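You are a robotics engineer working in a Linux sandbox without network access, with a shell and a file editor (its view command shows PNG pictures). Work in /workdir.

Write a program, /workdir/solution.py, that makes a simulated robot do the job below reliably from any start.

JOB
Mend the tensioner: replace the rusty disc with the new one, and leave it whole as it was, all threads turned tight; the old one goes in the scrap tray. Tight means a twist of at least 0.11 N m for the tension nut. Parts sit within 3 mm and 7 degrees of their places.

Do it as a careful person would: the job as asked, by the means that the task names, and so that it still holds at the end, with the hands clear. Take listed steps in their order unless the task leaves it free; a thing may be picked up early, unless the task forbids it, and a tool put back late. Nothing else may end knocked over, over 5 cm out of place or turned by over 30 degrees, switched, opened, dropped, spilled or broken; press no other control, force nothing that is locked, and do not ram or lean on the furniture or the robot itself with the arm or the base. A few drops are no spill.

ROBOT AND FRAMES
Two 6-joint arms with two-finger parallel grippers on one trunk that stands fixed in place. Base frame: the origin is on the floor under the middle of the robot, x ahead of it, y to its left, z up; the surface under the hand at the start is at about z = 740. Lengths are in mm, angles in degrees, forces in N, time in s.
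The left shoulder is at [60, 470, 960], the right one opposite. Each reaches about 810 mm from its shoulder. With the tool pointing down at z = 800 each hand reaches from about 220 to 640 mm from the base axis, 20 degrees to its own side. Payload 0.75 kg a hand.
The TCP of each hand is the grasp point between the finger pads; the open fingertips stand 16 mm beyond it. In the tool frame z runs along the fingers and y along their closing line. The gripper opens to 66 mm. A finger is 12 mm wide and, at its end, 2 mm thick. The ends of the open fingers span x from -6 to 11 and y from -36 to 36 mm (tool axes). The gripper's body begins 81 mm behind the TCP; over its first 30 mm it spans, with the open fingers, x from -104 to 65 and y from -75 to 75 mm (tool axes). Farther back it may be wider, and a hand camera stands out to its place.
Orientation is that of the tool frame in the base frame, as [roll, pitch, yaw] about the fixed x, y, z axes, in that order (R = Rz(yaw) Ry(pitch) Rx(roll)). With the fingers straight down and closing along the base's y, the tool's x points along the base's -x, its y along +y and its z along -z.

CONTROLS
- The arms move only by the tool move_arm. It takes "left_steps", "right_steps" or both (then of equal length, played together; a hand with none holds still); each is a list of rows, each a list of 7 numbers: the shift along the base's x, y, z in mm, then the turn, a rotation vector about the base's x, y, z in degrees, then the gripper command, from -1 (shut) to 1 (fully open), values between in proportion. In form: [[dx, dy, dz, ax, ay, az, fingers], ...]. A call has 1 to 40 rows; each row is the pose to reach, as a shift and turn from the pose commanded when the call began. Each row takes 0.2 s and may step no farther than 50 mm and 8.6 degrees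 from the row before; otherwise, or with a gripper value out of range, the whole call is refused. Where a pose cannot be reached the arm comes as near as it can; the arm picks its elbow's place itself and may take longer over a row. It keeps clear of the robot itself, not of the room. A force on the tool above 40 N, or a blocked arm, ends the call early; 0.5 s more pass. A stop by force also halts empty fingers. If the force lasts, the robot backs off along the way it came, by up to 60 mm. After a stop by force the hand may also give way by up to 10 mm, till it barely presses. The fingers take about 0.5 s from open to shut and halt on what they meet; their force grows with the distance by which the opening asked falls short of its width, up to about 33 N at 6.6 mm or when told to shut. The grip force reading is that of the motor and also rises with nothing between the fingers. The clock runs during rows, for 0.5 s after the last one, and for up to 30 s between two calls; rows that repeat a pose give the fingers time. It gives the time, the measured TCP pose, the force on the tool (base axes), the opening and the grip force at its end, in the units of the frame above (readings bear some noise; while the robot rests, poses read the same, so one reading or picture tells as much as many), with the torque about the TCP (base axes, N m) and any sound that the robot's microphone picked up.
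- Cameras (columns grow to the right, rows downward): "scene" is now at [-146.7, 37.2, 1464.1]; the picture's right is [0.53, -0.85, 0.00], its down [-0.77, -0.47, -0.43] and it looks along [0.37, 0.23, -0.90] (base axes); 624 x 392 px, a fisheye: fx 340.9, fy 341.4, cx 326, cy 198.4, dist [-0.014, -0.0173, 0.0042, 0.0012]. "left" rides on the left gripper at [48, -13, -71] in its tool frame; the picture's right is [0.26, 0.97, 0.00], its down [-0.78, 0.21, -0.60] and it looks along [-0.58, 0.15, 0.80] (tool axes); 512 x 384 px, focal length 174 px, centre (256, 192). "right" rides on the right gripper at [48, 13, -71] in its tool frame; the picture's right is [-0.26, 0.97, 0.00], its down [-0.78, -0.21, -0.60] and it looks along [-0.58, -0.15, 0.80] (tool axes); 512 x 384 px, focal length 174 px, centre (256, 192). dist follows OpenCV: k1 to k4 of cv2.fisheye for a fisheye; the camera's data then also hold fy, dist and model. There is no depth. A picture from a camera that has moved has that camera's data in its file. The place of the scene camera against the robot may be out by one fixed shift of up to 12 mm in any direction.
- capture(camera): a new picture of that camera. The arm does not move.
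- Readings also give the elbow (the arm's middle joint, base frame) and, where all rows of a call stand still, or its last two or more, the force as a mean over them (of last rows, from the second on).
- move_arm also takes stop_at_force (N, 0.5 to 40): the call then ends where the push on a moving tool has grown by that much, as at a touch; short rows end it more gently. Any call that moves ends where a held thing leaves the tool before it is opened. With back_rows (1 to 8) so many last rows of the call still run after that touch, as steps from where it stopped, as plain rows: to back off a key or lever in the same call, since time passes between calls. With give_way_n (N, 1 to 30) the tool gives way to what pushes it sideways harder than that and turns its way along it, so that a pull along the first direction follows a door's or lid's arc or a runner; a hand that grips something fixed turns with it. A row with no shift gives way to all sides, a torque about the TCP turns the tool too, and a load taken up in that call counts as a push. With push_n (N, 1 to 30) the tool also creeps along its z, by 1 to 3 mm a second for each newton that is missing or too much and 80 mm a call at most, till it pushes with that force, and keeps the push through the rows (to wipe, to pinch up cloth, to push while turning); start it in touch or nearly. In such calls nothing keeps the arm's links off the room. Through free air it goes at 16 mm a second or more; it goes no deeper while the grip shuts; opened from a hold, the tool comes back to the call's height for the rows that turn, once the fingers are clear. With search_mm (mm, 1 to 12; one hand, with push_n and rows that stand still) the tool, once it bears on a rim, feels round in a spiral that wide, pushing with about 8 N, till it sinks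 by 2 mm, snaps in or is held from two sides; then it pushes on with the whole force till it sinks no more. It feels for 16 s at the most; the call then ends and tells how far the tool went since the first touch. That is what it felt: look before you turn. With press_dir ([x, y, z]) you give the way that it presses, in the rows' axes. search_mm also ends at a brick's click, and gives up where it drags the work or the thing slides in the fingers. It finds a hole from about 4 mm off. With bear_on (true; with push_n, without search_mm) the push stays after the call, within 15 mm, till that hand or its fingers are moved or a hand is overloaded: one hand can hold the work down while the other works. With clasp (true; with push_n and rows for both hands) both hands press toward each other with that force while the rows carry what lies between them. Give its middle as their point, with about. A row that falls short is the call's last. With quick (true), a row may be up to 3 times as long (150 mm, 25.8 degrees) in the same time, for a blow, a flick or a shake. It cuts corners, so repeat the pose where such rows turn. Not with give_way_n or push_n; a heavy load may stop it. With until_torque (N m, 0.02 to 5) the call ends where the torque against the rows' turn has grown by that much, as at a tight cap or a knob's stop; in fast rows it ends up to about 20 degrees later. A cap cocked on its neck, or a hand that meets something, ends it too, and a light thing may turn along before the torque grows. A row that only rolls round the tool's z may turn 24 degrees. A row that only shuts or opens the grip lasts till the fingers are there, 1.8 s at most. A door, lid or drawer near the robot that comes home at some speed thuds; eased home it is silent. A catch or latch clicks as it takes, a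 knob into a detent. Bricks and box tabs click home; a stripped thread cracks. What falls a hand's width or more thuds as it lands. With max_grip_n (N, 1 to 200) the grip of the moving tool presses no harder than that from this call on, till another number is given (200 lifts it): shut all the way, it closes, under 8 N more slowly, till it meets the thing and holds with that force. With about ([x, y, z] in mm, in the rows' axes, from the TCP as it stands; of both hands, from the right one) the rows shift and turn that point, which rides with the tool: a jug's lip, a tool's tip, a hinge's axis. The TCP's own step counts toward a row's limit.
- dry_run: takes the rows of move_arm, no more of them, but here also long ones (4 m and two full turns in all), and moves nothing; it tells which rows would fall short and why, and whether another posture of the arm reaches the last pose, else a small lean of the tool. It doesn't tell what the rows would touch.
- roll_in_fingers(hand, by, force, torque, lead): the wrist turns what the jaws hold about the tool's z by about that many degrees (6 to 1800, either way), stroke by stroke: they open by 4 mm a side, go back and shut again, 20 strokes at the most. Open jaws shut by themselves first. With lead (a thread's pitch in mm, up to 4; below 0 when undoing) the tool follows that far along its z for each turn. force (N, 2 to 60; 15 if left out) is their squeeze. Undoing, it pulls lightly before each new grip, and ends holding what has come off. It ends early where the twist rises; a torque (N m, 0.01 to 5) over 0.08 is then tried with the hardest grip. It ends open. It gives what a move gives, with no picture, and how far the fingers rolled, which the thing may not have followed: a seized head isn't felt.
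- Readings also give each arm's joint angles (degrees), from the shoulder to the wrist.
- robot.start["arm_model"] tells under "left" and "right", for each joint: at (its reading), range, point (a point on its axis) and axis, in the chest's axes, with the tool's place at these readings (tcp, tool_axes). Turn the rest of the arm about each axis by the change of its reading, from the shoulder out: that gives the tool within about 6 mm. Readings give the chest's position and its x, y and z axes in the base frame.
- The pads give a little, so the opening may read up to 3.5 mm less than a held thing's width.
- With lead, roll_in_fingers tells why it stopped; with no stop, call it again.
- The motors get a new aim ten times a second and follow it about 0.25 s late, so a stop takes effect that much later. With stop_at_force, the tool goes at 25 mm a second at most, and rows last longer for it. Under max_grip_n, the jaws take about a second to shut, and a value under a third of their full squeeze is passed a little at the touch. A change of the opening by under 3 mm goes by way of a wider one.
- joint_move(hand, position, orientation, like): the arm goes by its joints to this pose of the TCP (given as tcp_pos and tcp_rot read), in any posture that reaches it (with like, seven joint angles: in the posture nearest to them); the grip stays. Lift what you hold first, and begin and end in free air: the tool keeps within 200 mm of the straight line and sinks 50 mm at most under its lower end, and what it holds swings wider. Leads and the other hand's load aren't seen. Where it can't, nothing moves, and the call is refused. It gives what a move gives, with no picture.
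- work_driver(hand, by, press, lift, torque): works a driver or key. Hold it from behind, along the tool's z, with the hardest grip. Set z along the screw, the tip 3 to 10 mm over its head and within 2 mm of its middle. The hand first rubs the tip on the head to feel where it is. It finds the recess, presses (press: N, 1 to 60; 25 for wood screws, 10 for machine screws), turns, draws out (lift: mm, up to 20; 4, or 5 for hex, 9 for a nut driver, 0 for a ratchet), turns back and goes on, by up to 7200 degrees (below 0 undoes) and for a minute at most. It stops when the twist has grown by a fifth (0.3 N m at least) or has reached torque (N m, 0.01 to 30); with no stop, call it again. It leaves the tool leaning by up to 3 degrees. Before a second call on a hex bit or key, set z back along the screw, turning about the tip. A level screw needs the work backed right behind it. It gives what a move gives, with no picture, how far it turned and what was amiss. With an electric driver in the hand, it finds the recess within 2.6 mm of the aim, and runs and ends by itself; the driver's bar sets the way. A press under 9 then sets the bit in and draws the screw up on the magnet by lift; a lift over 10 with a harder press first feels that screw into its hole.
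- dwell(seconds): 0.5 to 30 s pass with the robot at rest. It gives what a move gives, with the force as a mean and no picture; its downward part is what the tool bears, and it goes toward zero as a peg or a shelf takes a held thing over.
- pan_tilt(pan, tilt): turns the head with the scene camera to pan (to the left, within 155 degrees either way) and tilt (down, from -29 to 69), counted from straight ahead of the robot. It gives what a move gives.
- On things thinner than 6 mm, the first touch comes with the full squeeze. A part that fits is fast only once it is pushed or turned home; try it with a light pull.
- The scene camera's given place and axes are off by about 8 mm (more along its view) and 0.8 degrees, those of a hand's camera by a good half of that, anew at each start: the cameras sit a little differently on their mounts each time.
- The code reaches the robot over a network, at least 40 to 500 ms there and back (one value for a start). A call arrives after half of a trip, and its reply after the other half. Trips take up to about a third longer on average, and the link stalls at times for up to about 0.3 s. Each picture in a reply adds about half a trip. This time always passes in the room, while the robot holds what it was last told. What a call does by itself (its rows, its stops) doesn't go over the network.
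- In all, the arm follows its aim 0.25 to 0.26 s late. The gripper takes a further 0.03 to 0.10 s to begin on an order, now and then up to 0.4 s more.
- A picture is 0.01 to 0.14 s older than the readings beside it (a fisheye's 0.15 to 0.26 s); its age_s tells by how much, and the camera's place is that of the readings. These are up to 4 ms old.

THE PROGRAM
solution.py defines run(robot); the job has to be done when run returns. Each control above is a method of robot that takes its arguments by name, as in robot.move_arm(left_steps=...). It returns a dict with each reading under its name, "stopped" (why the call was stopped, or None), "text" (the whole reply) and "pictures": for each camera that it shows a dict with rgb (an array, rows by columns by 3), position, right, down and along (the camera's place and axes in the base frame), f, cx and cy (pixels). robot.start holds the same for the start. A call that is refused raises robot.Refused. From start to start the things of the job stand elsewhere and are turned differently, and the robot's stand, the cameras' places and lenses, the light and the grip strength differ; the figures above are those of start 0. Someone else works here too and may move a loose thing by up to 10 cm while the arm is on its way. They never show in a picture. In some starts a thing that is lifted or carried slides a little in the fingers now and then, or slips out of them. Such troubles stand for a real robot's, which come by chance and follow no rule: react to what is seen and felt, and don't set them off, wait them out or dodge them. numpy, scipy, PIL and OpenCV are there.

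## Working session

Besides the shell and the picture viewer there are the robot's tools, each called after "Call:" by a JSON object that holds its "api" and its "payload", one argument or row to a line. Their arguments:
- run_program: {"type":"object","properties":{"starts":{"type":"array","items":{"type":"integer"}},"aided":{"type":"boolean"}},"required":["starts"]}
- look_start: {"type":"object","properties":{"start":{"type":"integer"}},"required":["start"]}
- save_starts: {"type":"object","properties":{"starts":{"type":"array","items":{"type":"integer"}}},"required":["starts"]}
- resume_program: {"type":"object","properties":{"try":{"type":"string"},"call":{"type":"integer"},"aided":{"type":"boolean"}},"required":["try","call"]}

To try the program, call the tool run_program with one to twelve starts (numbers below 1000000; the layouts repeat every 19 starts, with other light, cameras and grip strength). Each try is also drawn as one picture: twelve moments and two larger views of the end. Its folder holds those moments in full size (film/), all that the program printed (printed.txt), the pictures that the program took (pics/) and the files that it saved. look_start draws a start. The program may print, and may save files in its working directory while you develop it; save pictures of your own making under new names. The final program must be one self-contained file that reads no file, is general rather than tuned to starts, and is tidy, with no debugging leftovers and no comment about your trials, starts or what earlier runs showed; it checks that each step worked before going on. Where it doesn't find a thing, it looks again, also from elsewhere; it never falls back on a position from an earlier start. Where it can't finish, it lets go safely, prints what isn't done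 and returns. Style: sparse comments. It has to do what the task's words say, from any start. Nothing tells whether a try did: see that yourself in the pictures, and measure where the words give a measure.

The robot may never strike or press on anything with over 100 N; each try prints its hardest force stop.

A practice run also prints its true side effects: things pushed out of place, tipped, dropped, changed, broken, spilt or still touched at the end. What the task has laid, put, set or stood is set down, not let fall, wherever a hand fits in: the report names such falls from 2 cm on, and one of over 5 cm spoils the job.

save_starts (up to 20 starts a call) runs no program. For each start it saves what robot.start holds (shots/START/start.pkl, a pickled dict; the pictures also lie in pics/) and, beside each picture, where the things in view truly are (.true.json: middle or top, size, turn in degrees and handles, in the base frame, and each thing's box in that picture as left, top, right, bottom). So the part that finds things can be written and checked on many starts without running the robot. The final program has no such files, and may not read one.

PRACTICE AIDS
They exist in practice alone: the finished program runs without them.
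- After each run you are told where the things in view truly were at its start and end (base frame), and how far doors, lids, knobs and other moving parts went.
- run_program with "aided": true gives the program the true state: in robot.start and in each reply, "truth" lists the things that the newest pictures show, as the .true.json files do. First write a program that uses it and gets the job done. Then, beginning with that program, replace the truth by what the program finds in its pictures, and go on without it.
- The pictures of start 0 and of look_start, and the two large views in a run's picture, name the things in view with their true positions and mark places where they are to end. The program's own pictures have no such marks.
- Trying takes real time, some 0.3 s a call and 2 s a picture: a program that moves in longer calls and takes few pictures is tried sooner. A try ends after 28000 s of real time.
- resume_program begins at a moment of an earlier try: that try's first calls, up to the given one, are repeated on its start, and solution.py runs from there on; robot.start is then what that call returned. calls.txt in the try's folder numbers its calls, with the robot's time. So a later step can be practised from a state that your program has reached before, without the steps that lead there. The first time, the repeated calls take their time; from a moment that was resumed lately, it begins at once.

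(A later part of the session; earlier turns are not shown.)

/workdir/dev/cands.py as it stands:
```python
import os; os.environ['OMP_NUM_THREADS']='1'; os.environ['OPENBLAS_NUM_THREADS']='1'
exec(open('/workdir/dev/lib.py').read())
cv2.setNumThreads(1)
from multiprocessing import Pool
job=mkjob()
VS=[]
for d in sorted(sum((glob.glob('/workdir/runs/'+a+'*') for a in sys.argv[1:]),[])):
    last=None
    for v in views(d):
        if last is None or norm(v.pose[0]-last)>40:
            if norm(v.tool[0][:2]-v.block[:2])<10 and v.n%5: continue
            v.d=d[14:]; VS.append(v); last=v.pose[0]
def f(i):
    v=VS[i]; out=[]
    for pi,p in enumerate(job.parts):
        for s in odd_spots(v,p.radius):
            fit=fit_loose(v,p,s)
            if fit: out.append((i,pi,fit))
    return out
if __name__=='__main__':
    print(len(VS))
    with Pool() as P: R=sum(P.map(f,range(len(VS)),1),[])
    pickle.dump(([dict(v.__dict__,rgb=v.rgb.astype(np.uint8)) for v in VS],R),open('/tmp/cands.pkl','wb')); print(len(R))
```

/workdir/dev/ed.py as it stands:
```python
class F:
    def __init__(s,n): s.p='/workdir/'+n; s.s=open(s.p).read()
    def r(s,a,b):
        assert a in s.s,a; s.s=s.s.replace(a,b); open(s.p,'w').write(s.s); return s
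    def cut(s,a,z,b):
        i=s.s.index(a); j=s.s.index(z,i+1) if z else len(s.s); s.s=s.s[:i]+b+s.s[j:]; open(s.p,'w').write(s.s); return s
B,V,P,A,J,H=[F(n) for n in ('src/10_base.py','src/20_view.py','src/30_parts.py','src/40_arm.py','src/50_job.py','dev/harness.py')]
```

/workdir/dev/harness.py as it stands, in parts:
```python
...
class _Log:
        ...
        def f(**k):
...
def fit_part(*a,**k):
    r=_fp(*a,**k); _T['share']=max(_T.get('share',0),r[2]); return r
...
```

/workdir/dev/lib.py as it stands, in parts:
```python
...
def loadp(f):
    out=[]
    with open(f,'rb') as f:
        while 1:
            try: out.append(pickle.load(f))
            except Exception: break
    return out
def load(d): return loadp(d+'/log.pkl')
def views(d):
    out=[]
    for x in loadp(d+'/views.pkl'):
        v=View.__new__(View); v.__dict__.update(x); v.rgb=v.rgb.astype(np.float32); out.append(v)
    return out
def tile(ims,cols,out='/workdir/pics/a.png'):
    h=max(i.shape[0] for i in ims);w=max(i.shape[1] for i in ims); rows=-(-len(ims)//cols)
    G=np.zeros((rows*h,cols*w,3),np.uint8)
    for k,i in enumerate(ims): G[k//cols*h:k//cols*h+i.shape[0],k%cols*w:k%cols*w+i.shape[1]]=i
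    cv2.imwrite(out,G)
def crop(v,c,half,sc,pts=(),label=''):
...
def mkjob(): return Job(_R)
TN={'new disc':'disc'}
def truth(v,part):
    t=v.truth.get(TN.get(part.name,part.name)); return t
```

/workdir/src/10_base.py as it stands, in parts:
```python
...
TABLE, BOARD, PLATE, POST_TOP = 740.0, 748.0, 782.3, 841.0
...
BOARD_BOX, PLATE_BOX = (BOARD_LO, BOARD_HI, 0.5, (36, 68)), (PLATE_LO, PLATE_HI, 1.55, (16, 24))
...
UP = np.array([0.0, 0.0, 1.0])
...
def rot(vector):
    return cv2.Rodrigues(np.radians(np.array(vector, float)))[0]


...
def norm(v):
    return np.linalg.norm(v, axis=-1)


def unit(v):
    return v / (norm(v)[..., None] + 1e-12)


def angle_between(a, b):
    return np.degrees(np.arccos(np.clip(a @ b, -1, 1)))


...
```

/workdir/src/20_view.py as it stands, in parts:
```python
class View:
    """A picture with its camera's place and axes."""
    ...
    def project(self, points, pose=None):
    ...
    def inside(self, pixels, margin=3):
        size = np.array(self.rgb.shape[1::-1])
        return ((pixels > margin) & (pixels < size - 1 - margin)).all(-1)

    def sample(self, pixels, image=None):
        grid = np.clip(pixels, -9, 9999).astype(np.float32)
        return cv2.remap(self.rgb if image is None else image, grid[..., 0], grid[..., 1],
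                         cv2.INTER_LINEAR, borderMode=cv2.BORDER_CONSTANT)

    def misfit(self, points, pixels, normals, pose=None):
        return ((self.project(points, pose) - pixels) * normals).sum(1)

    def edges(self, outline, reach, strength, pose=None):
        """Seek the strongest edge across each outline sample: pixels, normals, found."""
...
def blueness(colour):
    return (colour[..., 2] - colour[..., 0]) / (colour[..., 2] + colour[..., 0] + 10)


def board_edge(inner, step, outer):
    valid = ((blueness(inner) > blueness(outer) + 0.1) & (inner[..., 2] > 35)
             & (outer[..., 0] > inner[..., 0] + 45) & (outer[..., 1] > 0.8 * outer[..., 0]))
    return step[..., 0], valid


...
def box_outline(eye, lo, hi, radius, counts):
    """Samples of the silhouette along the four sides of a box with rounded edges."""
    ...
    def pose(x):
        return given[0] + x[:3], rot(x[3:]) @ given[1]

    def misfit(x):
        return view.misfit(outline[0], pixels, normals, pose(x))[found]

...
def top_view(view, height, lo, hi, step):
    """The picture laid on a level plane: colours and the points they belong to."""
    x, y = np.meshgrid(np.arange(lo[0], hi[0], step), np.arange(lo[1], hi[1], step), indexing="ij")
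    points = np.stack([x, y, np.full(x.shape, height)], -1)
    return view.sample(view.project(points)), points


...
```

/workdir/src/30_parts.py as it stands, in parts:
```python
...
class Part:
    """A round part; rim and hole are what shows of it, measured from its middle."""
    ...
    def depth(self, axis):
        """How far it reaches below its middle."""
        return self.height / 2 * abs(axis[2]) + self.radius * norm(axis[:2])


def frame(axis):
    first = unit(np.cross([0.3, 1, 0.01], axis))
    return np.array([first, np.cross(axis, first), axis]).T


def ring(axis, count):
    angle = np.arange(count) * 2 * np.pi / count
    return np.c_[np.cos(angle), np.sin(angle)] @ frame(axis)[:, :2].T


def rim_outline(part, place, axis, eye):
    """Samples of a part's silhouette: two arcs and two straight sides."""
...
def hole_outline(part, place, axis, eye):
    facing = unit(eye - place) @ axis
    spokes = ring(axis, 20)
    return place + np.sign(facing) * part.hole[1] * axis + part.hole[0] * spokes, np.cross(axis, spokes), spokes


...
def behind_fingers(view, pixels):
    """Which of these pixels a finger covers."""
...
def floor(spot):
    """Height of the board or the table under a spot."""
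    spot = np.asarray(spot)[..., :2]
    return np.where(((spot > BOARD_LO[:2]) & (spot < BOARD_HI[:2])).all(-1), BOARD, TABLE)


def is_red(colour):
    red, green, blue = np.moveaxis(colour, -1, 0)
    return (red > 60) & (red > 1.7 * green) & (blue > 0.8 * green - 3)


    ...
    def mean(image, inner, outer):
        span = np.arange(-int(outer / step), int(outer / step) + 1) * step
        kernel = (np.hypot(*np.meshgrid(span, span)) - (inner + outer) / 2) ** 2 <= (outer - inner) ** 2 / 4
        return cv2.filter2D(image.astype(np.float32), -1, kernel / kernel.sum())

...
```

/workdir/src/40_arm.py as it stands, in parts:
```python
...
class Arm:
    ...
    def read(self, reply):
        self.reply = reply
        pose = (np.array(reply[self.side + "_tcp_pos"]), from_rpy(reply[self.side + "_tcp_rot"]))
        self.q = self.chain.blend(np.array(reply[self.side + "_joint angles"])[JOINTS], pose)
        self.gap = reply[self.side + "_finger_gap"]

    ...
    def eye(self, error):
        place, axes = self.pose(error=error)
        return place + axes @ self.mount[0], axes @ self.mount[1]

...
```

```bash
cd /workdir && cat > dev/feat.py <<'X'
exec(open('/workdir/dev/lib.py').read())
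job=mkjob()
VD,R=pickle.load(open('/tmp/cands.pkl','rb'))
def V(i):
    v=View.__new__(View); v.__dict__.update(VD[i]); v.rgb=v.rgb.astype(np.float32); return v
def label(v,p,place):
    for q in [p]+job.parts:
        t=truth(v,q)
        if t is not None and norm(np.cross(t[0]-v.pose[0],unit(place-v.pose[0])))<(5 if q is p else 10):
            return ('T' if q is p else 'other') if t[0][2]<766 else 'high'
    return 'F'
X
cat > /tmp/a.py <<'X'
exec(open('/workdir/dev/feat.py').read())
rows=[]
for i,pi,(place,axis,share) in R:
    v=V(i); p=job.parts[pi]
    pts,tan,out=rim_outline(p,place,axis,v.pose[0])
    px=v.project(pts); c=v.project(place); vis=~behind_fingers(v,px)&v.inside(px)
    t=unit(v.project(pts+0.1*tan)-px); n=t[:,::-1]*[1,-1]
    S=lambda q:v.sample(q[None])[0]
    dn=norm(S(px+n)-S(px-n)); dt=norm(S(px+t)-S(px-t))
    ori=((dn>1.7*dt)&(dn>8))[vis].mean()
    rad=norm(px-c).mean()
    o=px+unit(px-c)*max(2.5,0.2*rad); ov=~behind_fingers(v,o)&v.inside(o); oc=S(o)[ov]
    sat=lambda c:np.ptp(c,axis=-1)/(c.max(-1)+15)
    bg=((blueness(oc)>0.11)|is_red(oc)|((sat(oc)<0.1)&(oc.min(-1)>110))).mean()
    ins=np.vstack([c+(px-c)*s for s in (0.45,0.6,0.75)]); ic=S(ins)[~behind_fingers(v,ins)]
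    r,g,b=ic.T+2
    rows.append((label(v,p,place),pi,share,ori,bg,(blueness(ic)>0.13).mean(),np.median(sat(ic)),np.median(g),np.median(r/g),np.median(b/g),place[2]-floor(place)-p.depth(axis),rad,angle_between(axis,UP),ic.mean(1).std()/ic.mean(),vis.mean(),i))
pickle.dump(rows,open('/tmp/rows.pkl','wb'))
print('share ori bg inblue sat g r/g b/g dz rad tilt var vis')
for pi,p in enumerate(job.parts):
    print(p.name)
    for l in ('T','other','F'):
        a=np.array([r[2:-1] for r in rows if r[0]==l and r[1]==pi])
        if len(a):
            for q in (2,50,98): print(' ',l[0],len(a),q,np.percentile(a,q,axis=0))
X
python3 /tmp/a.py
```

```text
share ori bg inblue sat g r/g b/g dz rad tilt var vis
rusty disc
  T 48 2 [ 0.5   0.7   0.96  0.    0.53 34.55  1.83  0.65 -4.93  6.29  0.46  0.05  0.6 ]
  T 48 50 [ 0.7   0.86  1.    0.    0.57 55.15  1.95  0.69 -0.04 22.56  3.52  0.09  1.  ]
  T 48 98 [ 1.    1.    1.    0.    0.6  88.38  2.06  0.73  3.09 29.81 16.37  0.52  1.  ]
new disc
  T 134 2 [ 0.62  0.67  0.46  0.    0.   83.85  0.92  0.97 -6.03  6.56  0.12  0.04  0.59]
  T 134 50 [  0.9    0.98   1.     0.     0.04 159.45   1.     1.01  -0.7   14.2    1.62   0.26   1.  ]
  T 134 98 [  1.     1.     1.     0.1    0.12 255.37   1.07   1.06   1.13  30.51  20.27   0.64   1.  ]
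  o 121 2 [  0.5    0.65   0.75   0.     0.01 122.55   0.91   0.91  -5.77   7.71   0.54   0.01   0.68]
  o 121 50 [  0.71   0.92   1.     0.     0.07 207.54   1.03   0.95  -2.43  20.42   2.03   0.07   1.  ]
  o 121 98 [  0.84   1.     1.     0.     0.16 256.81   1.09   1.02   0.04  32.15   9.92   0.46   1.  ]
  F 217 2 [  0.5    0.45   0.     0.     0.02  52.69   0.95   0.72 -11.45   4.08   5.31   0.16   0.56]
  F 217 50 [ 0.76  0.87  0.48  0.    0.22 80.73  1.19  0.92 -7.87  5.75 25.26  0.26  1.  ]
  F 217 98 [  0.94   0.92   0.92   0.27   0.45 135.5    1.52   1.12  -1.62  12.95  44.34   0.51   1.  ]
spring cup
  T 67 2 [ 0.49  0.69  0.84  0.    0.16 43.03  0.82  0.56 -2.78  5.84  0.14  0.06  0.67]
  T 67 50 [  0.87   0.98   1.     0.     0.33 102.12   0.89   0.63  -0.52  18.07   1.61   0.18   1.  ]
  T 67 98 [  1.     1.     1.     0.     0.36 142.21   0.98   0.82   0.87  31.66  16.19   0.8    1.  ]
  F 1 2 [ 0.47  0.37  0.9   0.2   0.31 83.43  0.82  0.64 -1.52 11.76 84.13  0.45  1.  ]
  F 1 50 [ 0.47  0.37  0.9   0.2   0.31 83.43  0.82  0.64 -1.52 11.76 84.13  0.45  1.  ]
  F 1 98 [ 0.47  0.37  0.9   0.2   0.31 83.43  0.82  0.64 -1.52 11.76 84.13  0.45  1.  ]
tension spring
  T 118 2 [ 0.56  0.56  0.85  0.    0.04 31.01  0.83  1.01 -6.06  3.15  0.83  0.22  0.91]
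  T 118 50 [ 0.8   0.82  1.    0.05  0.07 51.26  1.    1.06  0.06 10.32  4.37  0.6   1.  ]
  T 118 98 [ 0.96  1.    1.    0.62  0.21 89.59  1.08  1.17  2.93 23.22 95.07  0.98  1.  ]
  o 40 2 [ 0.48  0.34  0.32  0.    0.   82.7   0.89  0.93 -5.92  5.92  6.96  0.03  0.4 ]
  o 40 50 [  0.52   0.52   0.85   0.     0.07 155.17   1.01   1.    -1.24   8.72  92.81   0.25   1.  ]
  o 40 98 [  0.74   0.86   1.     0.28   0.14 256.56   1.07   1.07   0.81  14.19 107.18   0.39   1.  ]
  F 308 2 [ 0.47  0.27  0.03   nan   nan   nan   nan   nan -5.6   3.37  9.65   nan  0.44]
  F 308 50 [ 0.55  0.47  0.79   nan   nan   nan   nan   nan -1.58  9.85 91.25   nan  1.  ]
  F 308 98 [  0.88   0.8    1.      nan    nan    nan    nan    nan   3.07  20.81 129.98    nan   1.  ]
tension nut
  T 138 2 [  0.5    0.72   0.96   0.     0.   133.36   0.91   0.92  -4.59   8.38   0.18   0.01   0.68]
  T 138 50 [  0.89   0.94   1.     0.     0.07 208.39   1.03   0.96  -1.12  20.08   1.35   0.03   1.  ]
  T 138 98 [  0.98   1.     1.     0.     0.14 256.78   1.09   1.02   0.21  33.53  12.54   0.51   1.  ]
  o 119 2 [ 0.49  0.39  0.5   0.    0.02 79.06  0.89  0.7  -7.08  4.6   1.28  0.03  0.49]
  o 119 50 [  0.77   0.96   1.     0.     0.04 163.22   1.     1.01  -0.76  13.26   5.43   0.28   1.  ]
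  o 119 98 [  0.97   1.     1.     0.19   0.25 243.47   1.07   1.06   3.07  29.37  99.09   0.6    1.  ]
  F 280 2 [ 0.47  0.35  0.    0.    0.01 64.64  0.9   0.79 -9.92  4.19  9.9   0.02  0.48]
  F 280 50 [  0.57   0.7    0.64   0.     0.12 124.34   1.04   1.01  -1.4    8.14  88.7    0.32   1.  ]
  F 280 98 [  0.8    0.84   0.98   0.28   0.36 230.59   1.31   1.16   1.03  20.12 139.18   0.54   1.  ]/tmp/a.py:17: RuntimeWarning: Mean of empty slice.
  rows.append((label(v,p,place),pi,share,ori,bg,(blueness(ic)>0.13).mean(),np.median(sat(ic)),np.median(g),np.median(r/g),np.median(b/g),place[2]-floor(place)-p.depth(axis),rad,angle_between(axis,UP),ic.mean(1).std()/ic.mean(),vis.mean(),i))
numpy/_core/_methods.py:144: RuntimeWarning: invalid value encountered in scalar divide
  ret = ret.dtype.type(ret / rcount)
numpy/_core/fromnumeric.py:3860: RuntimeWarning: Mean of empty slice.
  return _methods._mean(a, axis=axis, dtype=dtype,
numpy/_core/_methods.py:144: RuntimeWarning: invalid value encountered in divide
  ret = ret.dtype.type(ret / rcount)
numpy/_core/_methods.py:222: RuntimeWarning: Degrees of freedom <= 0 for slice
  ret = _var(a, axis=axis, dtype=dtype, out=out, ddof=ddof,
numpy/_core/_methods.py:180: RuntimeWarning: invalid value encountered in divide
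  arrmean = um.true_divide(arrmean, div, out=arrmean,
numpy/_core/_methods.py:214: RuntimeWarning: invalid value encountered in divide
  ret = ret.dtype.type(ret / rcount)
```

```bash
cd /workdir && cat > /tmp/b.py <<'X'
exec(open('/workdir/dev/feat.py').read())
rows=pickle.load(open('/tmp/rows.pkl','rb'))
ims=[];from collections import Counter
sel=[(r,c) for r,c in zip(rows,R) if (r[0]=='T')!=(r[4]>0.8 and r[3]>0.55 and (r[6]<0.24 or r[1] in(0,2))) and r[0] in 'TF']
print(Counter((r[0],r[1]) for r,c in sel))
sel.sort(key=lambda s:(s[0][0],s[0][1]))
for r,(i,pi,(place,axis,share)) in sel[::max(1,len(sel)//72)][:84]:
    v=V(i); p=job.parts[pi]
    half=15 if r[11]<10 else 31
    ims.append(crop(v,v.project(place),half,4 if half==15 else 2,[(v.project(rim_outline(p,place,axis,v.pose[0])[0][::2]),(0,0,255))],f"{r[0]}{pi} {share*100:.0f} {r[3]*100:.0f} {r[4]*100:.0f} {r[12]:.0f}"))
tile(ims,12)
X
python3 /tmp/b.py
```

```text
Counter({('F', 4): 68, ('F', 3): 50, ('F', 1): 21, ('T', 1): 11, ('T', 3): 5, ('T', 4): 2, ('T', 2): 2})
```

View /workdir/pics/a.png

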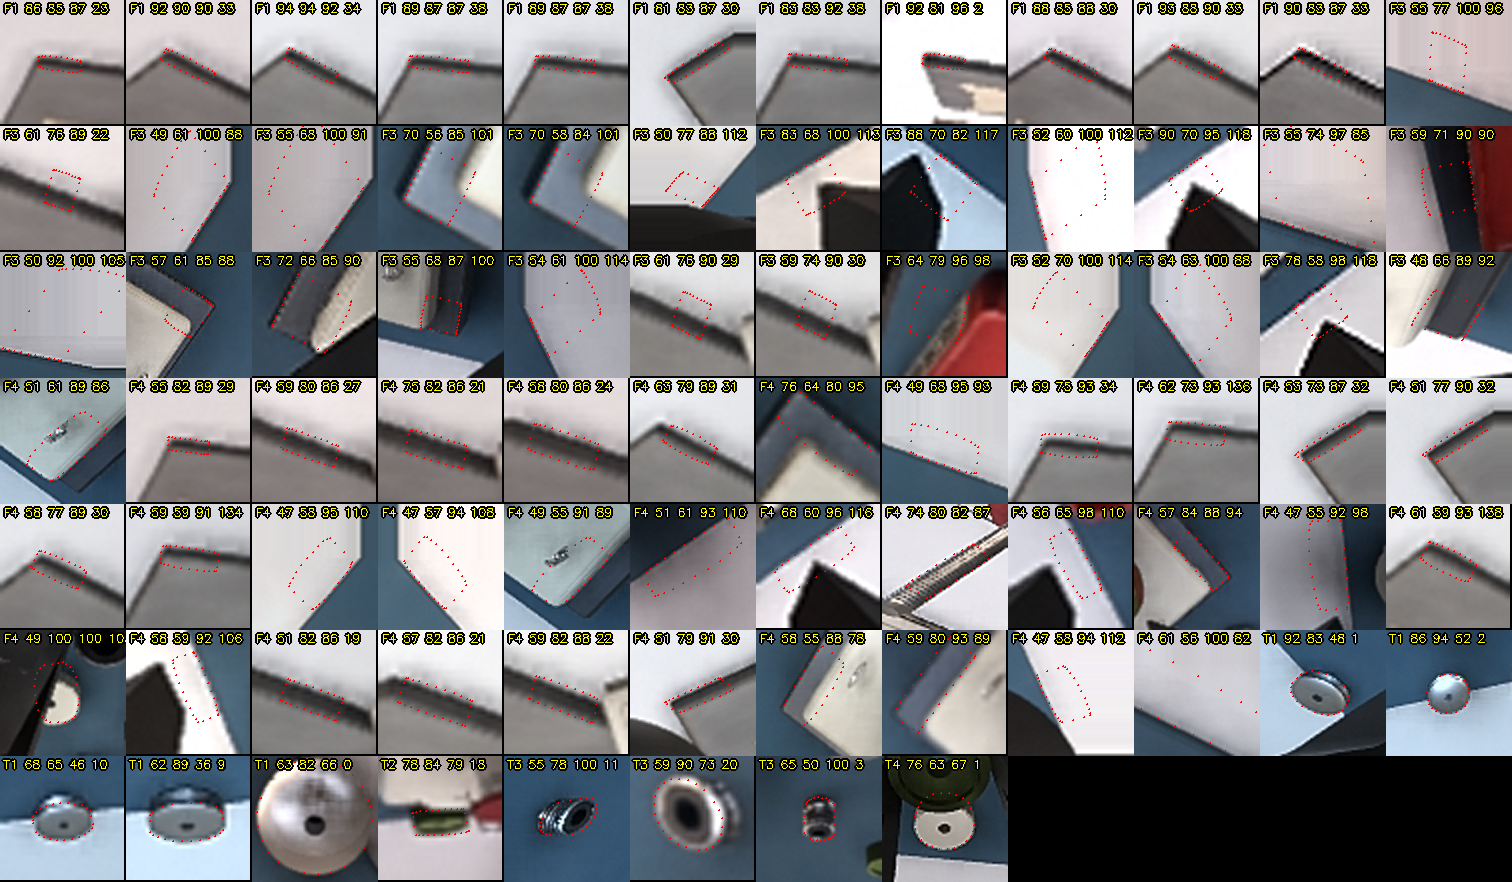

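```bash
cd /workdir && cat > /tmp/b.py <<'X'
exec(open('/workdir/dev/feat.py').read())
from collections import defaultdict
D=defaultdict(list)
for i in range(len(VD)):
    v=V(i)
    rim,_,out=box_outline(9999*UP,*BOARD_BOX)
    a,b=v.project(rim-8*out),v.project(rim+15*out)
    ok=v.inside(a)&v.inside(b)&~behind_fingers(v,a)&~behind_fingers(v,b)
    ca,cb=v.sample(a[None])[0][ok],v.sample(b[None])[0][ok]
    ok=board_edge(ca,ca,cb)[1]
    if ok.sum()>20: D[v.d,v.side].append(np.r_[np.median(ca[ok],0),np.median(cb[ok],0)])
for k,a in D.items():
    a=np.array(a); m=np.median(a,0)
    print(k,len(a),m.round(),'board',(m[[0,2]]/m[1]),'table',m[[3,5]]/m[4],'ratio',(m[[0,2]]/m[1])/(m[[3,5]]/m[4]),'g range',a[:,1].min().round(),a[:,1].max().round(),'sd',(a[:,[0,2]]/a[:,1:2]).std(0))
X
python3 /tmp/b.py
```

```text
('019_start0', 'right') 12 [ 48.  77. 102. 181. 200. 220.] board [0.63 1.33] table [0.9 1.1] ratio [0.7  1.21] g range 61.0 85.0 sd [0.01 0.01]
('019_start0', 'left') 6 [ 78. 100. 119. 254. 254. 254.] board [0.78 1.19] table [1. 1.] ratio [0.77 1.19] g range 78.0 109.0 sd [0.01 0.01]
('019_start16', 'left') 20 [ 55.  74.  89. 207. 197. 197.] board [0.74 1.2 ] table [1.05 1.  ] ratio [0.71 1.2 ] g range 58.0 87.0 sd [0.01 0.01]
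('019_start16', 'right') 4 [ 57.  73.  88. 221. 207. 208.] board [0.78 1.2 ] table [1.07 1.01] ratio [0.73 1.19] g range 70.0 83.0 sd [0.01 0.01]
('019_start4', 'left') 12 [ 60.  84. 100. 211. 212. 214.] board [0.71 1.2 ] table [0.99 1.01] ratio [0.72 1.19] g range 67.0 89.0 sd [0.01 0.01]
('019_start4', 'right') 6 [ 71.  96. 112. 239. 234. 233.] board [0.75 1.17] table [1.02 0.99] ratio [0.73 1.17] g range 93.0 107.0 sd [0.01 0.01]
('020_start0', 'right') 10 [ 45.  73.  97. 176. 196. 217.] board [0.62 1.33] table [0.89 1.1 ] ratio [0.69 1.21] g range 51.0 82.0 sd [0.01 0.01]
('020_start0', 'left') 10 [ 81. 102. 120. 255. 254. 254.] board [0.79 1.17] table [1. 1.] ratio [0.79 1.17] g range 83.0 118.0 sd [0.01 0.01]
('020_start1', 'right') 10 [ 62.  83. 103. 225. 217. 224.] board [0.75 1.23] table [1.04 1.03] ratio [0.72 1.2 ] g range 72.0 91.0 sd [0.02 0.01]
('020_start1', 'left') 9 [ 70.  93. 113. 243. 238. 242.] board [0.76 1.22] table [1.02 1.02] ratio [0.75 1.2 ] g range 67.0 104.0 sd [0.02 0.01]
('020_start13', 'right') 17 [ 57.  79.  99. 209. 207. 213.] board [0.72 1.26] table [1.01 1.03] ratio [0.71 1.22] g range 64.0 90.0 sd [0.01 0.01]
('020_start13', 'left') 2 [ 57.  77.  93. 200. 194. 195.] board [0.74 1.21] table [1.03 1.01] ratio [0.72 1.2 ] g range 76.0 77.0 sd [0. 0.]
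('020_start2', 'right') 21 [ 49.  70.  90. 177. 177. 187.] board [0.7  1.29] table [1.   1.06] ratio [0.7  1.22] g range 53.0 86.0 sd [0.01 0.01]
('020_start2', 'left') 3 [ 60.  84. 107. 213. 214. 226.] board [0.72 1.27] table [1.   1.05] ratio [0.72 1.21] g range 81.0 89.0 sd [0. 0.]
('020_start4', 'left') 12 [ 58.  81.  97. 210. 211. 213.] board [0.72 1.2 ] table [1.   1.01] ratio [0.72 1.19] g range 71.0 89.0 sd [0.01 0.01]
('020_start4', 'right') 4 [ 74. 100. 119. 254. 251. 249.] board [0.73 1.18] table [1.01 0.99] ratio [0.73 1.19] g range 79.0 104.0 sd [0.01 0.01]
('020_start9', 'right') 21 [ 66.  91. 112. 237. 235. 239.] board [0.72 1.23] table [1.01 1.02] ratio [0.71 1.21] g range 68.0 103.0 sd [0.01 0.01]
('020_start9', 'left') 4 [ 60.  83. 102. 217. 212. 213.] board [0.72 1.23] table [1.02 1.01] ratio [0.71 1.23] g range 79.0 90.0 sd [0.   0.01]
```

```bash
cd /workdir && cat > /tmp/e.py <<'X'
exec(open('dev/ed.py').read())
B.r('ZONE = (','BOARD_TINT = np.array([0.72, 1.0, 1.2])\nZONE = (')
V.r('''def finger_outline(gap):''','''def colour_cast(view):
    """How far the board's colour is off in each channel."""
    rim, _, outward = box_outline(9999 * UP, *BOARD_BOX)
    inner, outer = view.sample(view.project(np.array([rim - 8 * outward, rim + 15 * outward])))
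    inner = inner[board_edge(inner, inner, outer)[1]]
    return np.median(inner / (inner[:, 1:2] + 0.1), 0) / BOARD_TINT if len(inner) > 30 else np.ones(3)


def finger_outline(gap):''')
V.r('''    def project(self''','''    def balance(self, cast):
        self.rgb = np.minimum(self.rgb / cast, 255 / cast.max()).astype(np.float32)

    def project(self''')
V.r('''    colour, points = top_view(view, BOARD, (100, -600), (800, 600), 2.0)
    blue = (blueness(colour) > 0.17) & (colour[..., 1] > 1.2 * colour[..., 0]) & (colour[..., 2] > 45)
''','''    colour, points = top_view(view, BOARD, (100, -600), (800, 600), 2.0)
    table = np.median(colour[colour.min(-1) >= np.percentile(colour.min(-1), 75)], 0) + 1
    colour = colour * table[1] / table
    blue = (blueness(colour) > 0.15) & (colour[..., 1] > 1.17 * colour[..., 0]) & (colour[..., 2] > 45)
''')
A.r('''        self.trim = np.zeros((2, 6))
''','''        self.trim = np.zeros((2, 6))
        self.cast = np.ones(3)
''')
A.r('''        axes = view.pose[1] @ self.given_mount[1].T
''','''        view.balance(self.cast)
        axes = view.pose[1] @ self.given_mount[1].T
''')
A.r('''        view.shows_plate = on_plate >= 15
''','''        view.shows_plate = on_plate >= 15
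        cast = colour_cast(view)
        view.balance(cast)
        self.cast *= cast
''')
P.r('''def resting_poses(''','''def stands_out(view, part, place, axis):
    """The share of a part's silhouette that shows against board, table or tray."""
    radius, low, high = part.rim
    rim = view.project(np.vstack([place + radius * ring(axis, 32) + end * axis for end in (low, high)]))
    middle, ways = rim.mean(0), ring(UP, 36)[:, :2]
    reach = (((rim - middle) @ ways.T).max(0) / np.maximum(ways @ ways.T, 1e-3)).min(1)
    steps = max(2.5, 0.2 * reach.mean()) * np.array([[-1], [-0.5], [1]])
    pixels = middle + (reach + steps)[..., None] * ways
    *inner, outer = view.sample(pixels)
    plain = (blueness(outer) > 0.11) | is_red(outer) | (np.ptp(outer, axis=1) < 0.1 * outer[:, 1]) & (outer[:, 1] > 110)
    differs = (norm(inner - outer) > 0.13 * norm(outer)) | (blueness(np.array(inner)) < blueness(outer) - 0.1)
    visible = view.inside(pixels[2]) & ~behind_fingers(view, pixels[2])
    return (plain & differs.any(0) & visible).sum() / max(visible.sum(), 22)


def resting_poses(''')
X
python3 /tmp/e.py
sed -i 's/v.rgb=v.rgb.astype(np.float32); return v/v.rgb=v.rgb.astype(np.float32); v.balance(colour_cast(v)); return v/' dev/feat.py
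cat > /tmp/a.py <<'X'
exec(open('/workdir/dev/feat.py').read())
from collections import Counter
rows=[]
for i,pi,(place,axis,share) in R:
    v=V(i); p=job.parts[pi]
    sight = unit(v.pose[0] - place)
    spots = place + p.height / 2 * (sight @ axis) * axis + 0.55 * p.radius * ring(sight, 24)
    c=np.median(v.sample(v.project(spots)[None])[0], 0)
    rows.append((label(v,p,place),pi,share,stands_out(v,p,place,axis),sight[2],np.ptp(c)/(c.max()+15),c[1],angle_between(axis,UP),174*p.radius/norm(v.pose[0]-place)))
for pi,p in enumerate(job.parts):
    print(p.name)
    for l in ('T','F'):
        a=np.array([r[2:] for r in rows if r[0]==l and r[1]==pi and r[4]>0.5])
        if len(a):
            for q in (0,5,50,95,100): print(' ',l[0],len(a),q,np.percentile(a,q,axis=0))
sel=[(r,c) for r,c in zip(rows,R) if r[4]>0.5 and (r[0]=='T' and r[3]<0.8 or r[0]=='F' and r[3]>0.62)]
print(Counter((r[0],r[1]) for r,c in sel))
sel.sort(key=lambda s:(s[0][0],s[0][3])); ims=[]
for r,(i,pi,(place,axis,share)) in sel[-60:]:
    v=V(i); p=job.parts[pi]
    half=20 if r[-1]<14 else 41
    ims.append(crop(v,v.project(place),half,3 if half==20 else 1.5,[(v.project(rim_outline(p,place,axis,v.pose[0])[0][::2]),(0,0,255))],f"{r[0]}{pi} {share*100:.0f} so{r[3]*100:.0f} {r[7]:.0f}"))
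tile(ims,12)
X
python3 /tmp/a.py
```

```text
rusty disc
  T 46 0 [ 0.49  0.77  0.53  0.51 32.03  0.43  6.9 ]
  T 46 5 [ 0.6   0.9   0.58  0.54 32.07  0.46  7.14]
  T 46 50 [ 0.71  1.    0.9   0.57 52.59  3.5  21.1 ]
  T 46 95 [ 0.98  1.    0.93  0.58 75.01 11.68 25.02]
  T 46 100 [ 1.    1.    0.96  0.59 86.42 16.37 25.32]
new disc
  T 131 0 [ 0.54  0.64  0.54  0.   69.46  0.05  6.41]
  T 131 5 [ 0.65  0.89  0.61  0.01 92.24  0.24  7.37]
  T 131 50 [  0.91   1.     0.92   0.05 148.93   1.58  10.79]
  T 131 95 [  1.     1.     1.     0.1  237.2   18.66  23.57]
  T 131 100 [  1.     1.     1.     0.14 246.56  33.57  28.92]
  F 80 0 [ 0.5   0.    0.5   0.   67.82 24.4   5.23]
  F 80 5 [  0.51   0.     0.51   0.01 126.16  29.84   5.47]
  F 80 50 [  0.71   0.5    0.6    0.17 173.24  37.14   7.23]
  F 80 95 [  0.92   0.97   0.68   0.26 206.01  44.35  11.85]
  F 80 100 [  0.96   0.97   0.71   0.28 216.08  45.21  15.89]
spring cup
  T 61 0 [ 0.47  0.64  0.62  0.18 38.83  0.05  5.46]
  T 61 5 [ 0.62  0.97  0.67  0.18 54.9   0.37  7.36]
  T 61 50 [ 0.89  1.    0.93  0.33 98.38  1.61 10.39]
  T 61 95 [  1.     1.     0.99   0.36 151.94  11.66  18.21]
  T 61 100 [  1.     1.     1.     0.39 155.56  72.02  22.76]
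tension spring
  T 103 0 [ 0.55  0.81  0.5   0.01 23.44  0.61  3.86]
  T 103 5 [ 0.6   0.94  0.68  0.01 32.54  1.19  4.19]
  T 103 50 [ 0.8   1.    0.94  0.04 51.49  3.58  6.12]
  T 103 95 [ 0.89  1.    0.98  0.09 85.99 19.34 12.22]
  T 103 100 [  1.     1.     0.99   0.15 170.33  92.35  12.6 ]
  F 236 0 [0.47 0.   0.5  0.   0.   5.8  3.05]
  F 236 5 [ 0.48  0.03  0.56  0.01 27.97 66.21  3.27]
  F 236 50 [  0.55   0.39   0.85   0.09 129.37  94.8    6.49]
  F 236 95 [  0.78   0.67   0.99   0.29 219.96 122.86  10.73]
  F 236 100 [  1.     0.94   1.     0.43 254.4  131.46  14.9 ]
tension nut
  T 138 0 [ 0.48  0.57  0.53  0.   62.25  0.06  7.08]
  T 138 5 [  0.6    1.     0.73   0.   159.9    0.24   9.42]
  T 138 50 [  0.89   1.     0.95   0.08 206.35   1.35  11.39]
  T 138 95 [  0.97   1.     0.98   0.14 244.37  11.37  19.64]
  T 138 100 [  1.     1.     1.     0.15 250.06 101.48  28.86]
  F 185 0 [ 0.47  0.    0.5   0.   54.94 25.03  4.99]
  F 185 5 [ 0.47  0.09  0.53  0.01 73.74 30.34  5.97]
  F 185 50 [  0.57   0.5    0.81   0.13 142.25  93.61  10.4 ]
  F 185 95 [  0.75   0.91   0.99   0.23 211.47 137.76  16.93]
  F 185 100 [  0.86   0.94   1.     0.34 246.15 143.41  23.89]
Counter({('F', 4): 55, ('F', 1): 22, ('F', 3): 18, ('T', 1): 3, ('T', 4): 3, ('T', 0): 1, ('T', 2): 1})
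```

View /workdir/pics/a.png

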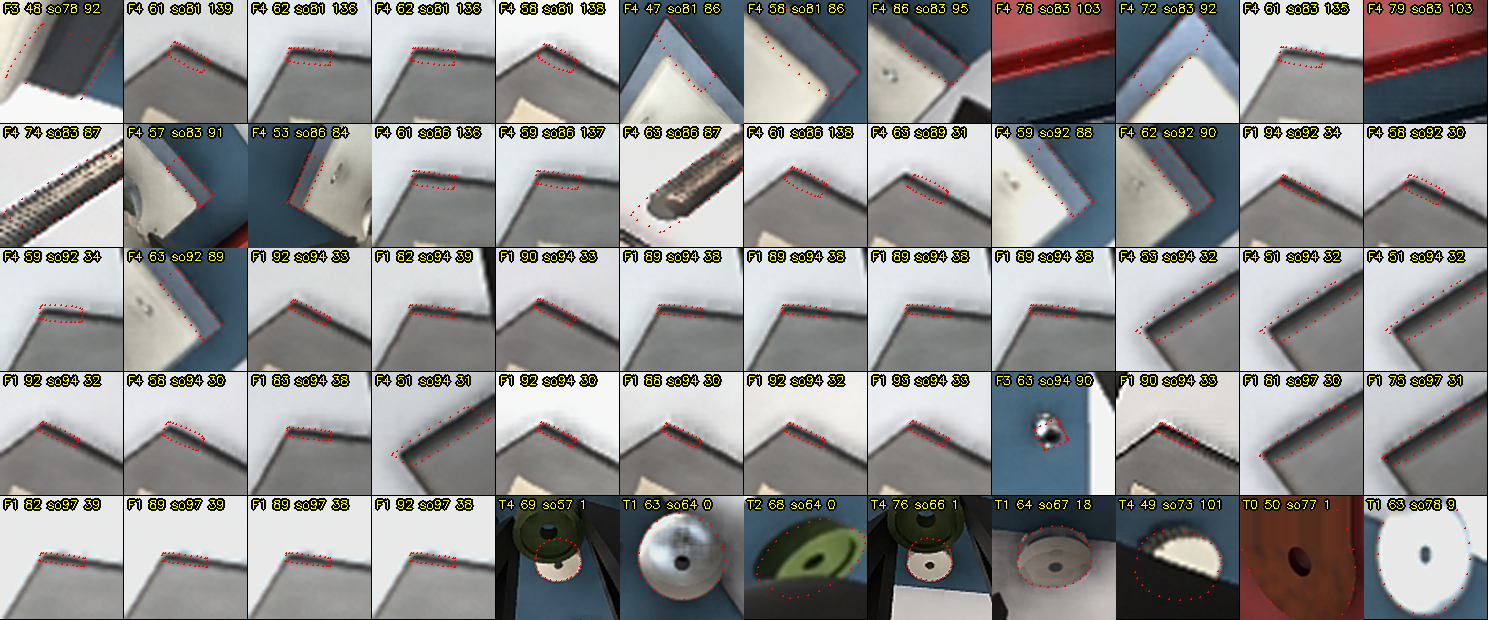

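```bash
cd /workdir && for r in runs/019_start* runs/020_start*; do echo $r; grep "in_hand spring cup" $r/dbg.txt | head -5 | sed 's/== in_hand spring cup//'; done | cut -c1-100 | head -56; cat > /tmp/a.py <<'X'
exec(open('/workdir/dev/lib.py').read())
job=mkjob(); p=job.cup; ims=[]
for d,ns in (('020_start9',(248,250,263,308,346)),('020_start4',(177,179,187))):
  for v in views('runs/'+d):
    if v.n in ns:
        v.balance(colour_cast(v)); pl,ax=v.tool
        place,axis,sh=fit_part(v,p,pl+ax@v.held[1],ax@v.held[2],ax*[2,.4,2],5)
        v.rgb=255*(v.rgb/255)**0.6
        ims.append(crop(v,v.project(place),37,5,[(v.project(np.vstack([f(p,place,axis,v.pose[0])[0] for f in (rim_outline,hole_outline)])),(0,0,255))],f"{v.n} {sh:.2f}"))
tile(ims,4)
X
python3 /tmp/a.py
```

```text
runs/019_start0
runs/019_start16
[118 209s]  [ 2.82  0.27 11.  ] off 1.4 err [-0.1  0.2  0.7] tilt 1/1 0.47
[120 213s]  [ 3.71  0.16 10.41] off 3.3 err [-1.5  0.4  0.6] tilt 3/0 0.59
[231 420s]  [ 3.48 -0.13 12.9 ] off 12.0 err [-1.7  0.8  0.7] tilt 2/0 0.76
[233 425s]  [ 3.97 -0.17 12.08] off 11.4 err [-1.5  1.1  2.6] tilt 1/0 0.84
[248 448s]  [ 3.94 -0.12 11.83] off 2.2 err [-0.7  0.7  1.1] tilt 2/1 0.76
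runs/019_start4
runs/020_start0
[105 208s]  [ 2.39 -0.09 12.33] off 1.3 err [-1.  -1.4  1.8] tilt 1/1 0.53
[107 212s]  [ 3.19  0.11 11.  ] off 0.8 err [-1.  -1.   2.7] tilt 1/0 0.86
[109 217s]  [ 3.07  0.22 11.31] off 1.9 err [-0.8 -1.4  2.2] tilt 2/0 0.83
runs/020_start1
[99 188s]  [ 2.31 -0.22 12.93] off 1.1 err [-0.3  0.5  0.7] tilt 1/0 0.67
[101 192s]  [ 3.14  0.2  11.81] off 0.6 err [-0.2 -0.4  1.2] tilt 1/0 0.84
runs/020_start13
[105 232s]  [ 5.02 -0.02 13.2 ] off 0.3 err [-0.2 -0.6 -0.3] tilt 1/0 0.60
[107 237s]  [ 5.95  0.21 11.75] off 1.0 err [-1.1 -0.4  1.5] tilt 1/0 0.81
[207 442s]  [ 4.52  0.3  11.79] off 2.9 err [-0.3  0.1  0.4] tilt 3/0 0.75
[209 448s]  [ 4.57  0.15 11.31] off 0.8 err [-1.  -0.6  1. ] tilt 0/1 0.67
runs/020_start2
[97 220s]  [ 1.74 -0.02 10.77] off 2.4 err [-1.3 -0.4  1.6] tilt 2/0 0.58
[99 225s]  [2.67 0.25 9.48] off 2.2 err [-2.2 -0.6  2.2] tilt 2/0 0.71
[101 231s]  [2.92 0.26 9.32] off 3.7 err [-1.4 -1.2  3.3] tilt 3/1 0.88
[213 476s]  [ 3.37  0.28 12.14] off 4.8 err [-1.  -0.8  0.6] tilt 3/0 0.88
[215 482s]  [ 3.01  0.04 11.92] off 5.3 err [-0.  -0.6  2.2] tilt 6/2 0.53
runs/020_start4
[99 189s]  [ 2.49  0.39 12.33] off 1.0 err [ 0.5  0.1 -0.1] tilt 1/0 0.45
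[101 193s]  [ 3.53 -0.03 10.72] off 0.3 err [-0.9  1.   1.1] tilt 0/0 0.83
[177 331s]  [ 3.95 -0.03 10.89] off 1.2 err [-0.9  0.2  1.5] tilt 1/0 0.79
[179 336s]  [ 3.97 -0.12 10.77] off 1.4 err [-0.6  0.3  1.4] tilt 1/0 0.71
[187 348s]  [ 4.02 -0.13 10.65] off 4.0 err [-1.   0.1  1.6] tilt 3/1 0.58
runs/020_start9
[142 250s]  [ 5.05 -0.05 11.75] off 2.0 err [-0.3 -0.4  1.2] tilt 1/0 0.60
[144 255s]  [ 5.32  0.19 12.3 ] off 5.4 err [-1.8 -0.2  0.3] tilt 5/1 0.72
[248 447s]  [ 4.53  0.17 12.06] off 3.7 err [-1.1 -1.3  0.7] tilt 3/0 0.77
[250 452s]  [ 4.42  0.06 11.54] off 3.5 err [-1.6 -0.9  2.3] tilt 3/0 0.62
[263 471s]  [ 4.68  0.02 11.02] off 7.4 err [-1.7 -0.9  2.2] tilt 5/1 0.58
```

View /workdir/pics/a.png

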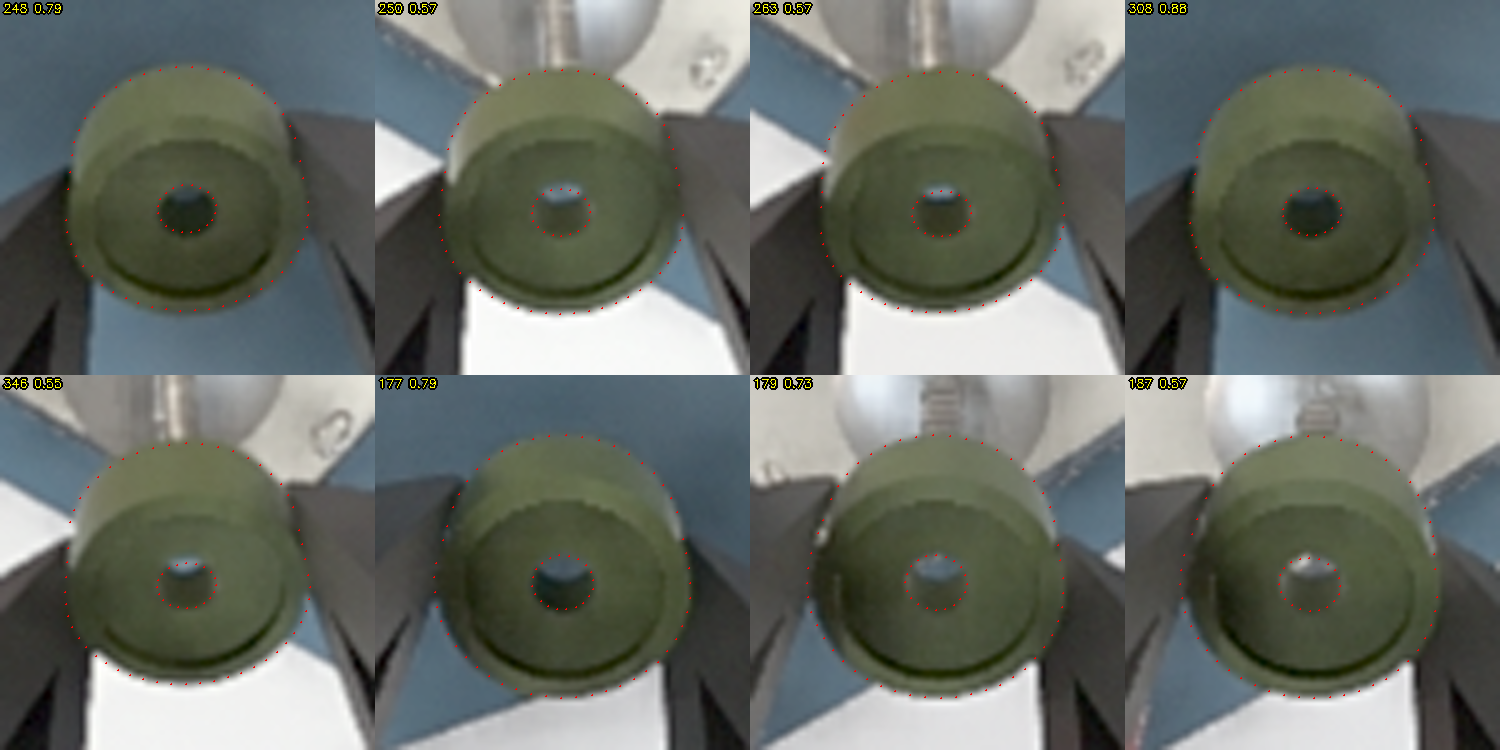

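```bash
cd /workdir && cat > dev/modelfit.py <<'X'
exec(open('/workdir/dev/lib.py').read())
job=mkjob()
VS=[]
for d in sorted(sum((glob.glob('/workdir/runs/'+a+'*') for a in sys.argv[1:]),[])):
    for x in loadp(d+'/views.pkl'): VS.append(x)
def V(x):
    v=View.__new__(View); v.__dict__.update(x); v.rgb=v.rgb.astype(np.float32); v.balance(colour_cast(v)); return v
for p in job.parts[1:]:
    S=[]
    for x in VS:
        t=x['truth'].get(TN.get(p.name,p.name))
        if t is None or t[2]>1 or norm(t[0]-x['tool'][0])>55: continue
        held=bool(x['held'] and x['held'][0]==p.name)
        if held or t[0][2]<765: S.append((x,t[0],held))
    def report():
        E=[]
        for x,t,held in S:
            v=V(x); ax=v.tool[1]
            pl,a,sh=fit_part(v,p,t,UP,ax*[2,2,2],5); E.append(np.r_[held,(pl-t)@ax,np.degrees((a-UP)@ax)[:2],sh])
        E=np.array(E)
        for h in (0,1): e=E[E[:,0]==h,1:]; print('  held',h,len(e),np.median(e,0),'sd',1.48*np.median(abs(e-np.median(e,0)),0))
    print(p.name,p.rim,p.hole); report()
    for it in range(5):
        th=np.r_[p.rim,p.hole]; H=np.eye(5)*1.0; g=np.zeros(5)
        for x,t,held in S:
            v=V(x); pl,a,sh=fit_part(v,p,t,UP,np.eye(3)*0.8,1); fr=frame(UP)
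            def pts(z):
                q=Part('',p.radius,p.height,0,0,tuple(th[:3]+z[:3]),tuple(th[3:]+z[3:5]),())
                aa=rot(fr[:,:2]@z[8:])@a
                return np.vstack([rim_outline(q,pl+z[5:8],aa,v.pose[0])[0][:48],hole_outline(q,pl+z[5:8],aa,v.pose[0])[0]])
            m=[v.edges(tuple(o[:48] for o in rim_outline(p,pl,a,v.pose[0])),2,rim_edge),v.edges(hole_outline(p,pl,a,v.pose[0]),1.5,hole_edge)]
            px,n,f=(np.concatenate(e) for e in zip(*m)); f&=~behind_fingers(v,px)
            res=lambda z:v.misfit(pts(z),px,n)[f]
            r=res(np.zeros(10)); Jm=np.array([(res(e*.01)-r)/.01 for e in np.eye(10)]).T; ok=abs(Jm).max(1)<10; r,Jm=r[ok],Jm[ok]
            W=Jm.T/(1+(r/.4)**2)/.6**2; A=W@Jm; b=W@r
            A[5:,5:]+=np.diag([1.5,1.5,1.5,1,1]); b[5:8]+=1.5*(pl-t); b[8:]+=np.degrees(np.cross(UP,a))@fr[:,:2]
            K=A[:5,5:]@np.linalg.inv(A[5:,5:]); H+=A[:5,:5]-K@A[5:,:5]; g+=b[:5]-K@b[5:]
        th=th-np.linalg.solve(H,g); p.rim,p.hole=tuple(th[:3]),tuple(th[3:])
    print('  ->',th); report()
X
time python3 dev/modelfit.py 019 020
```

```text
new disc (17.1, -1.2, 4.8) (3.2, 5.9)
  held 0 23 [ 0.62 -0.1  -0.17  0.24  0.04  0.97] sd [0.69 0.73 0.45 0.34 0.21 0.02]
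  held 1 22 [ 0.69 -0.2  -1.09 -0.51  0.36  0.82] sd [0.47 0.57 0.85 0.91 0.59 0.12]
  -> [17.29 -2.06  4.27  3.3   5.44]
  held 0 23 [-0.06 -0.25  0.53  0.19 -0.    0.98] sd [0.73 0.73 0.46 0.33 0.25 0.02]
  held 1 22 [ 0.21 -0.18 -0.73 -0.31  0.32  0.84] sd [0.71 0.62 0.96 0.74 0.39 0.12]
spring cup (13, -2.7, 6.9) (3.2, 4.4)
  held 0 26 [ 0.27  0.09 -0.4   0.26 -0.01  0.9 ] sd [0.72 0.51 0.34 0.51 0.98 0.04]
  held 1 32 [ 0.83  0.38 -1.12 -0.88 -0.62  0.71] sd [0.58 0.49 0.81 1.33 1.59 0.17]
  -> [13.01 -4.02  6.82  3.22  4.53]
  held 0 26 [-0.26 -0.02  0.36  1.7   0.32  0.91] sd [0.71 0.44 0.26 0.81 0.75 0.04]
  held 1 32 [ 0.24  0.29 -0.32 -0.66 -0.8   0.81] sd [0.54 0.43 0.56 1.86 1.22 0.19]
tension spring (8.1, -7.3, 8.5) (7, 8.7)
  held 0 23 [ 0.   -0.28 -0.2  -0.16  0.11  0.84] sd [0.67 0.41 0.57 1.46 1.3  0.04]
  held 1 26 [-0.07  0.13 -0.39 -0.98  0.4   0.51] sd [0.66 0.61 0.57 1.06 1.26 0.2 ]
  -> [ 8.15 -6.87  9.04  6.92  9.28]
  held 0 23 [ 0.05 -0.25  0.08  0.35  0.14  0.86] sd [0.5  0.37 0.46 1.18 1.12 0.05]
  held 1 26 [ 0.1   0.11  0.04 -0.52  0.53  0.51] sd [0.67 0.66 0.62 1.25 1.5  0.2 ]
tension nut (15.85, -1.4, 7.8) (3.1, 8.8)
  held 0 18 [ 0.05 -0.   -0.13  0.4   0.18  0.94] sd [0.84 0.66 0.29 0.2  0.28 0.05]
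  held 1 31 [-0.07  0.11 -0.34  0.16  0.1   0.76] sd [0.62 0.67 0.44 0.65 0.84 0.14]
  -> [15.8  -0.81  8.31  3.2   9.34]
  held 0 18 [0.25 0.03 0.05 0.19 0.11 0.96] sd [0.75 0.65 0.27 0.22 0.35 0.04]
  held 1 31 [ 0.06  0.09 -0.01  0.01  0.11  0.76] sd [0.54 0.66 0.4  0.81 0.83 0.13]
real	0m20.690s
user	0m19.210s
sys	0m1.586s
```

```bash
cd /workdir && grep -n "def stands_out\|def colour_cast\|def balance\|BOARD_TINT =" src/*.py
```

```text
src/10_base.py:20:BOARD_TINT = np.array([0.72, 1.0, 1.2])
src/20_view.py:12:    def balance(self, cast):
src/20_view.py:111:def colour_cast(view):
src/30_parts.py:178:def stands_out(view, part, place, axis):
```

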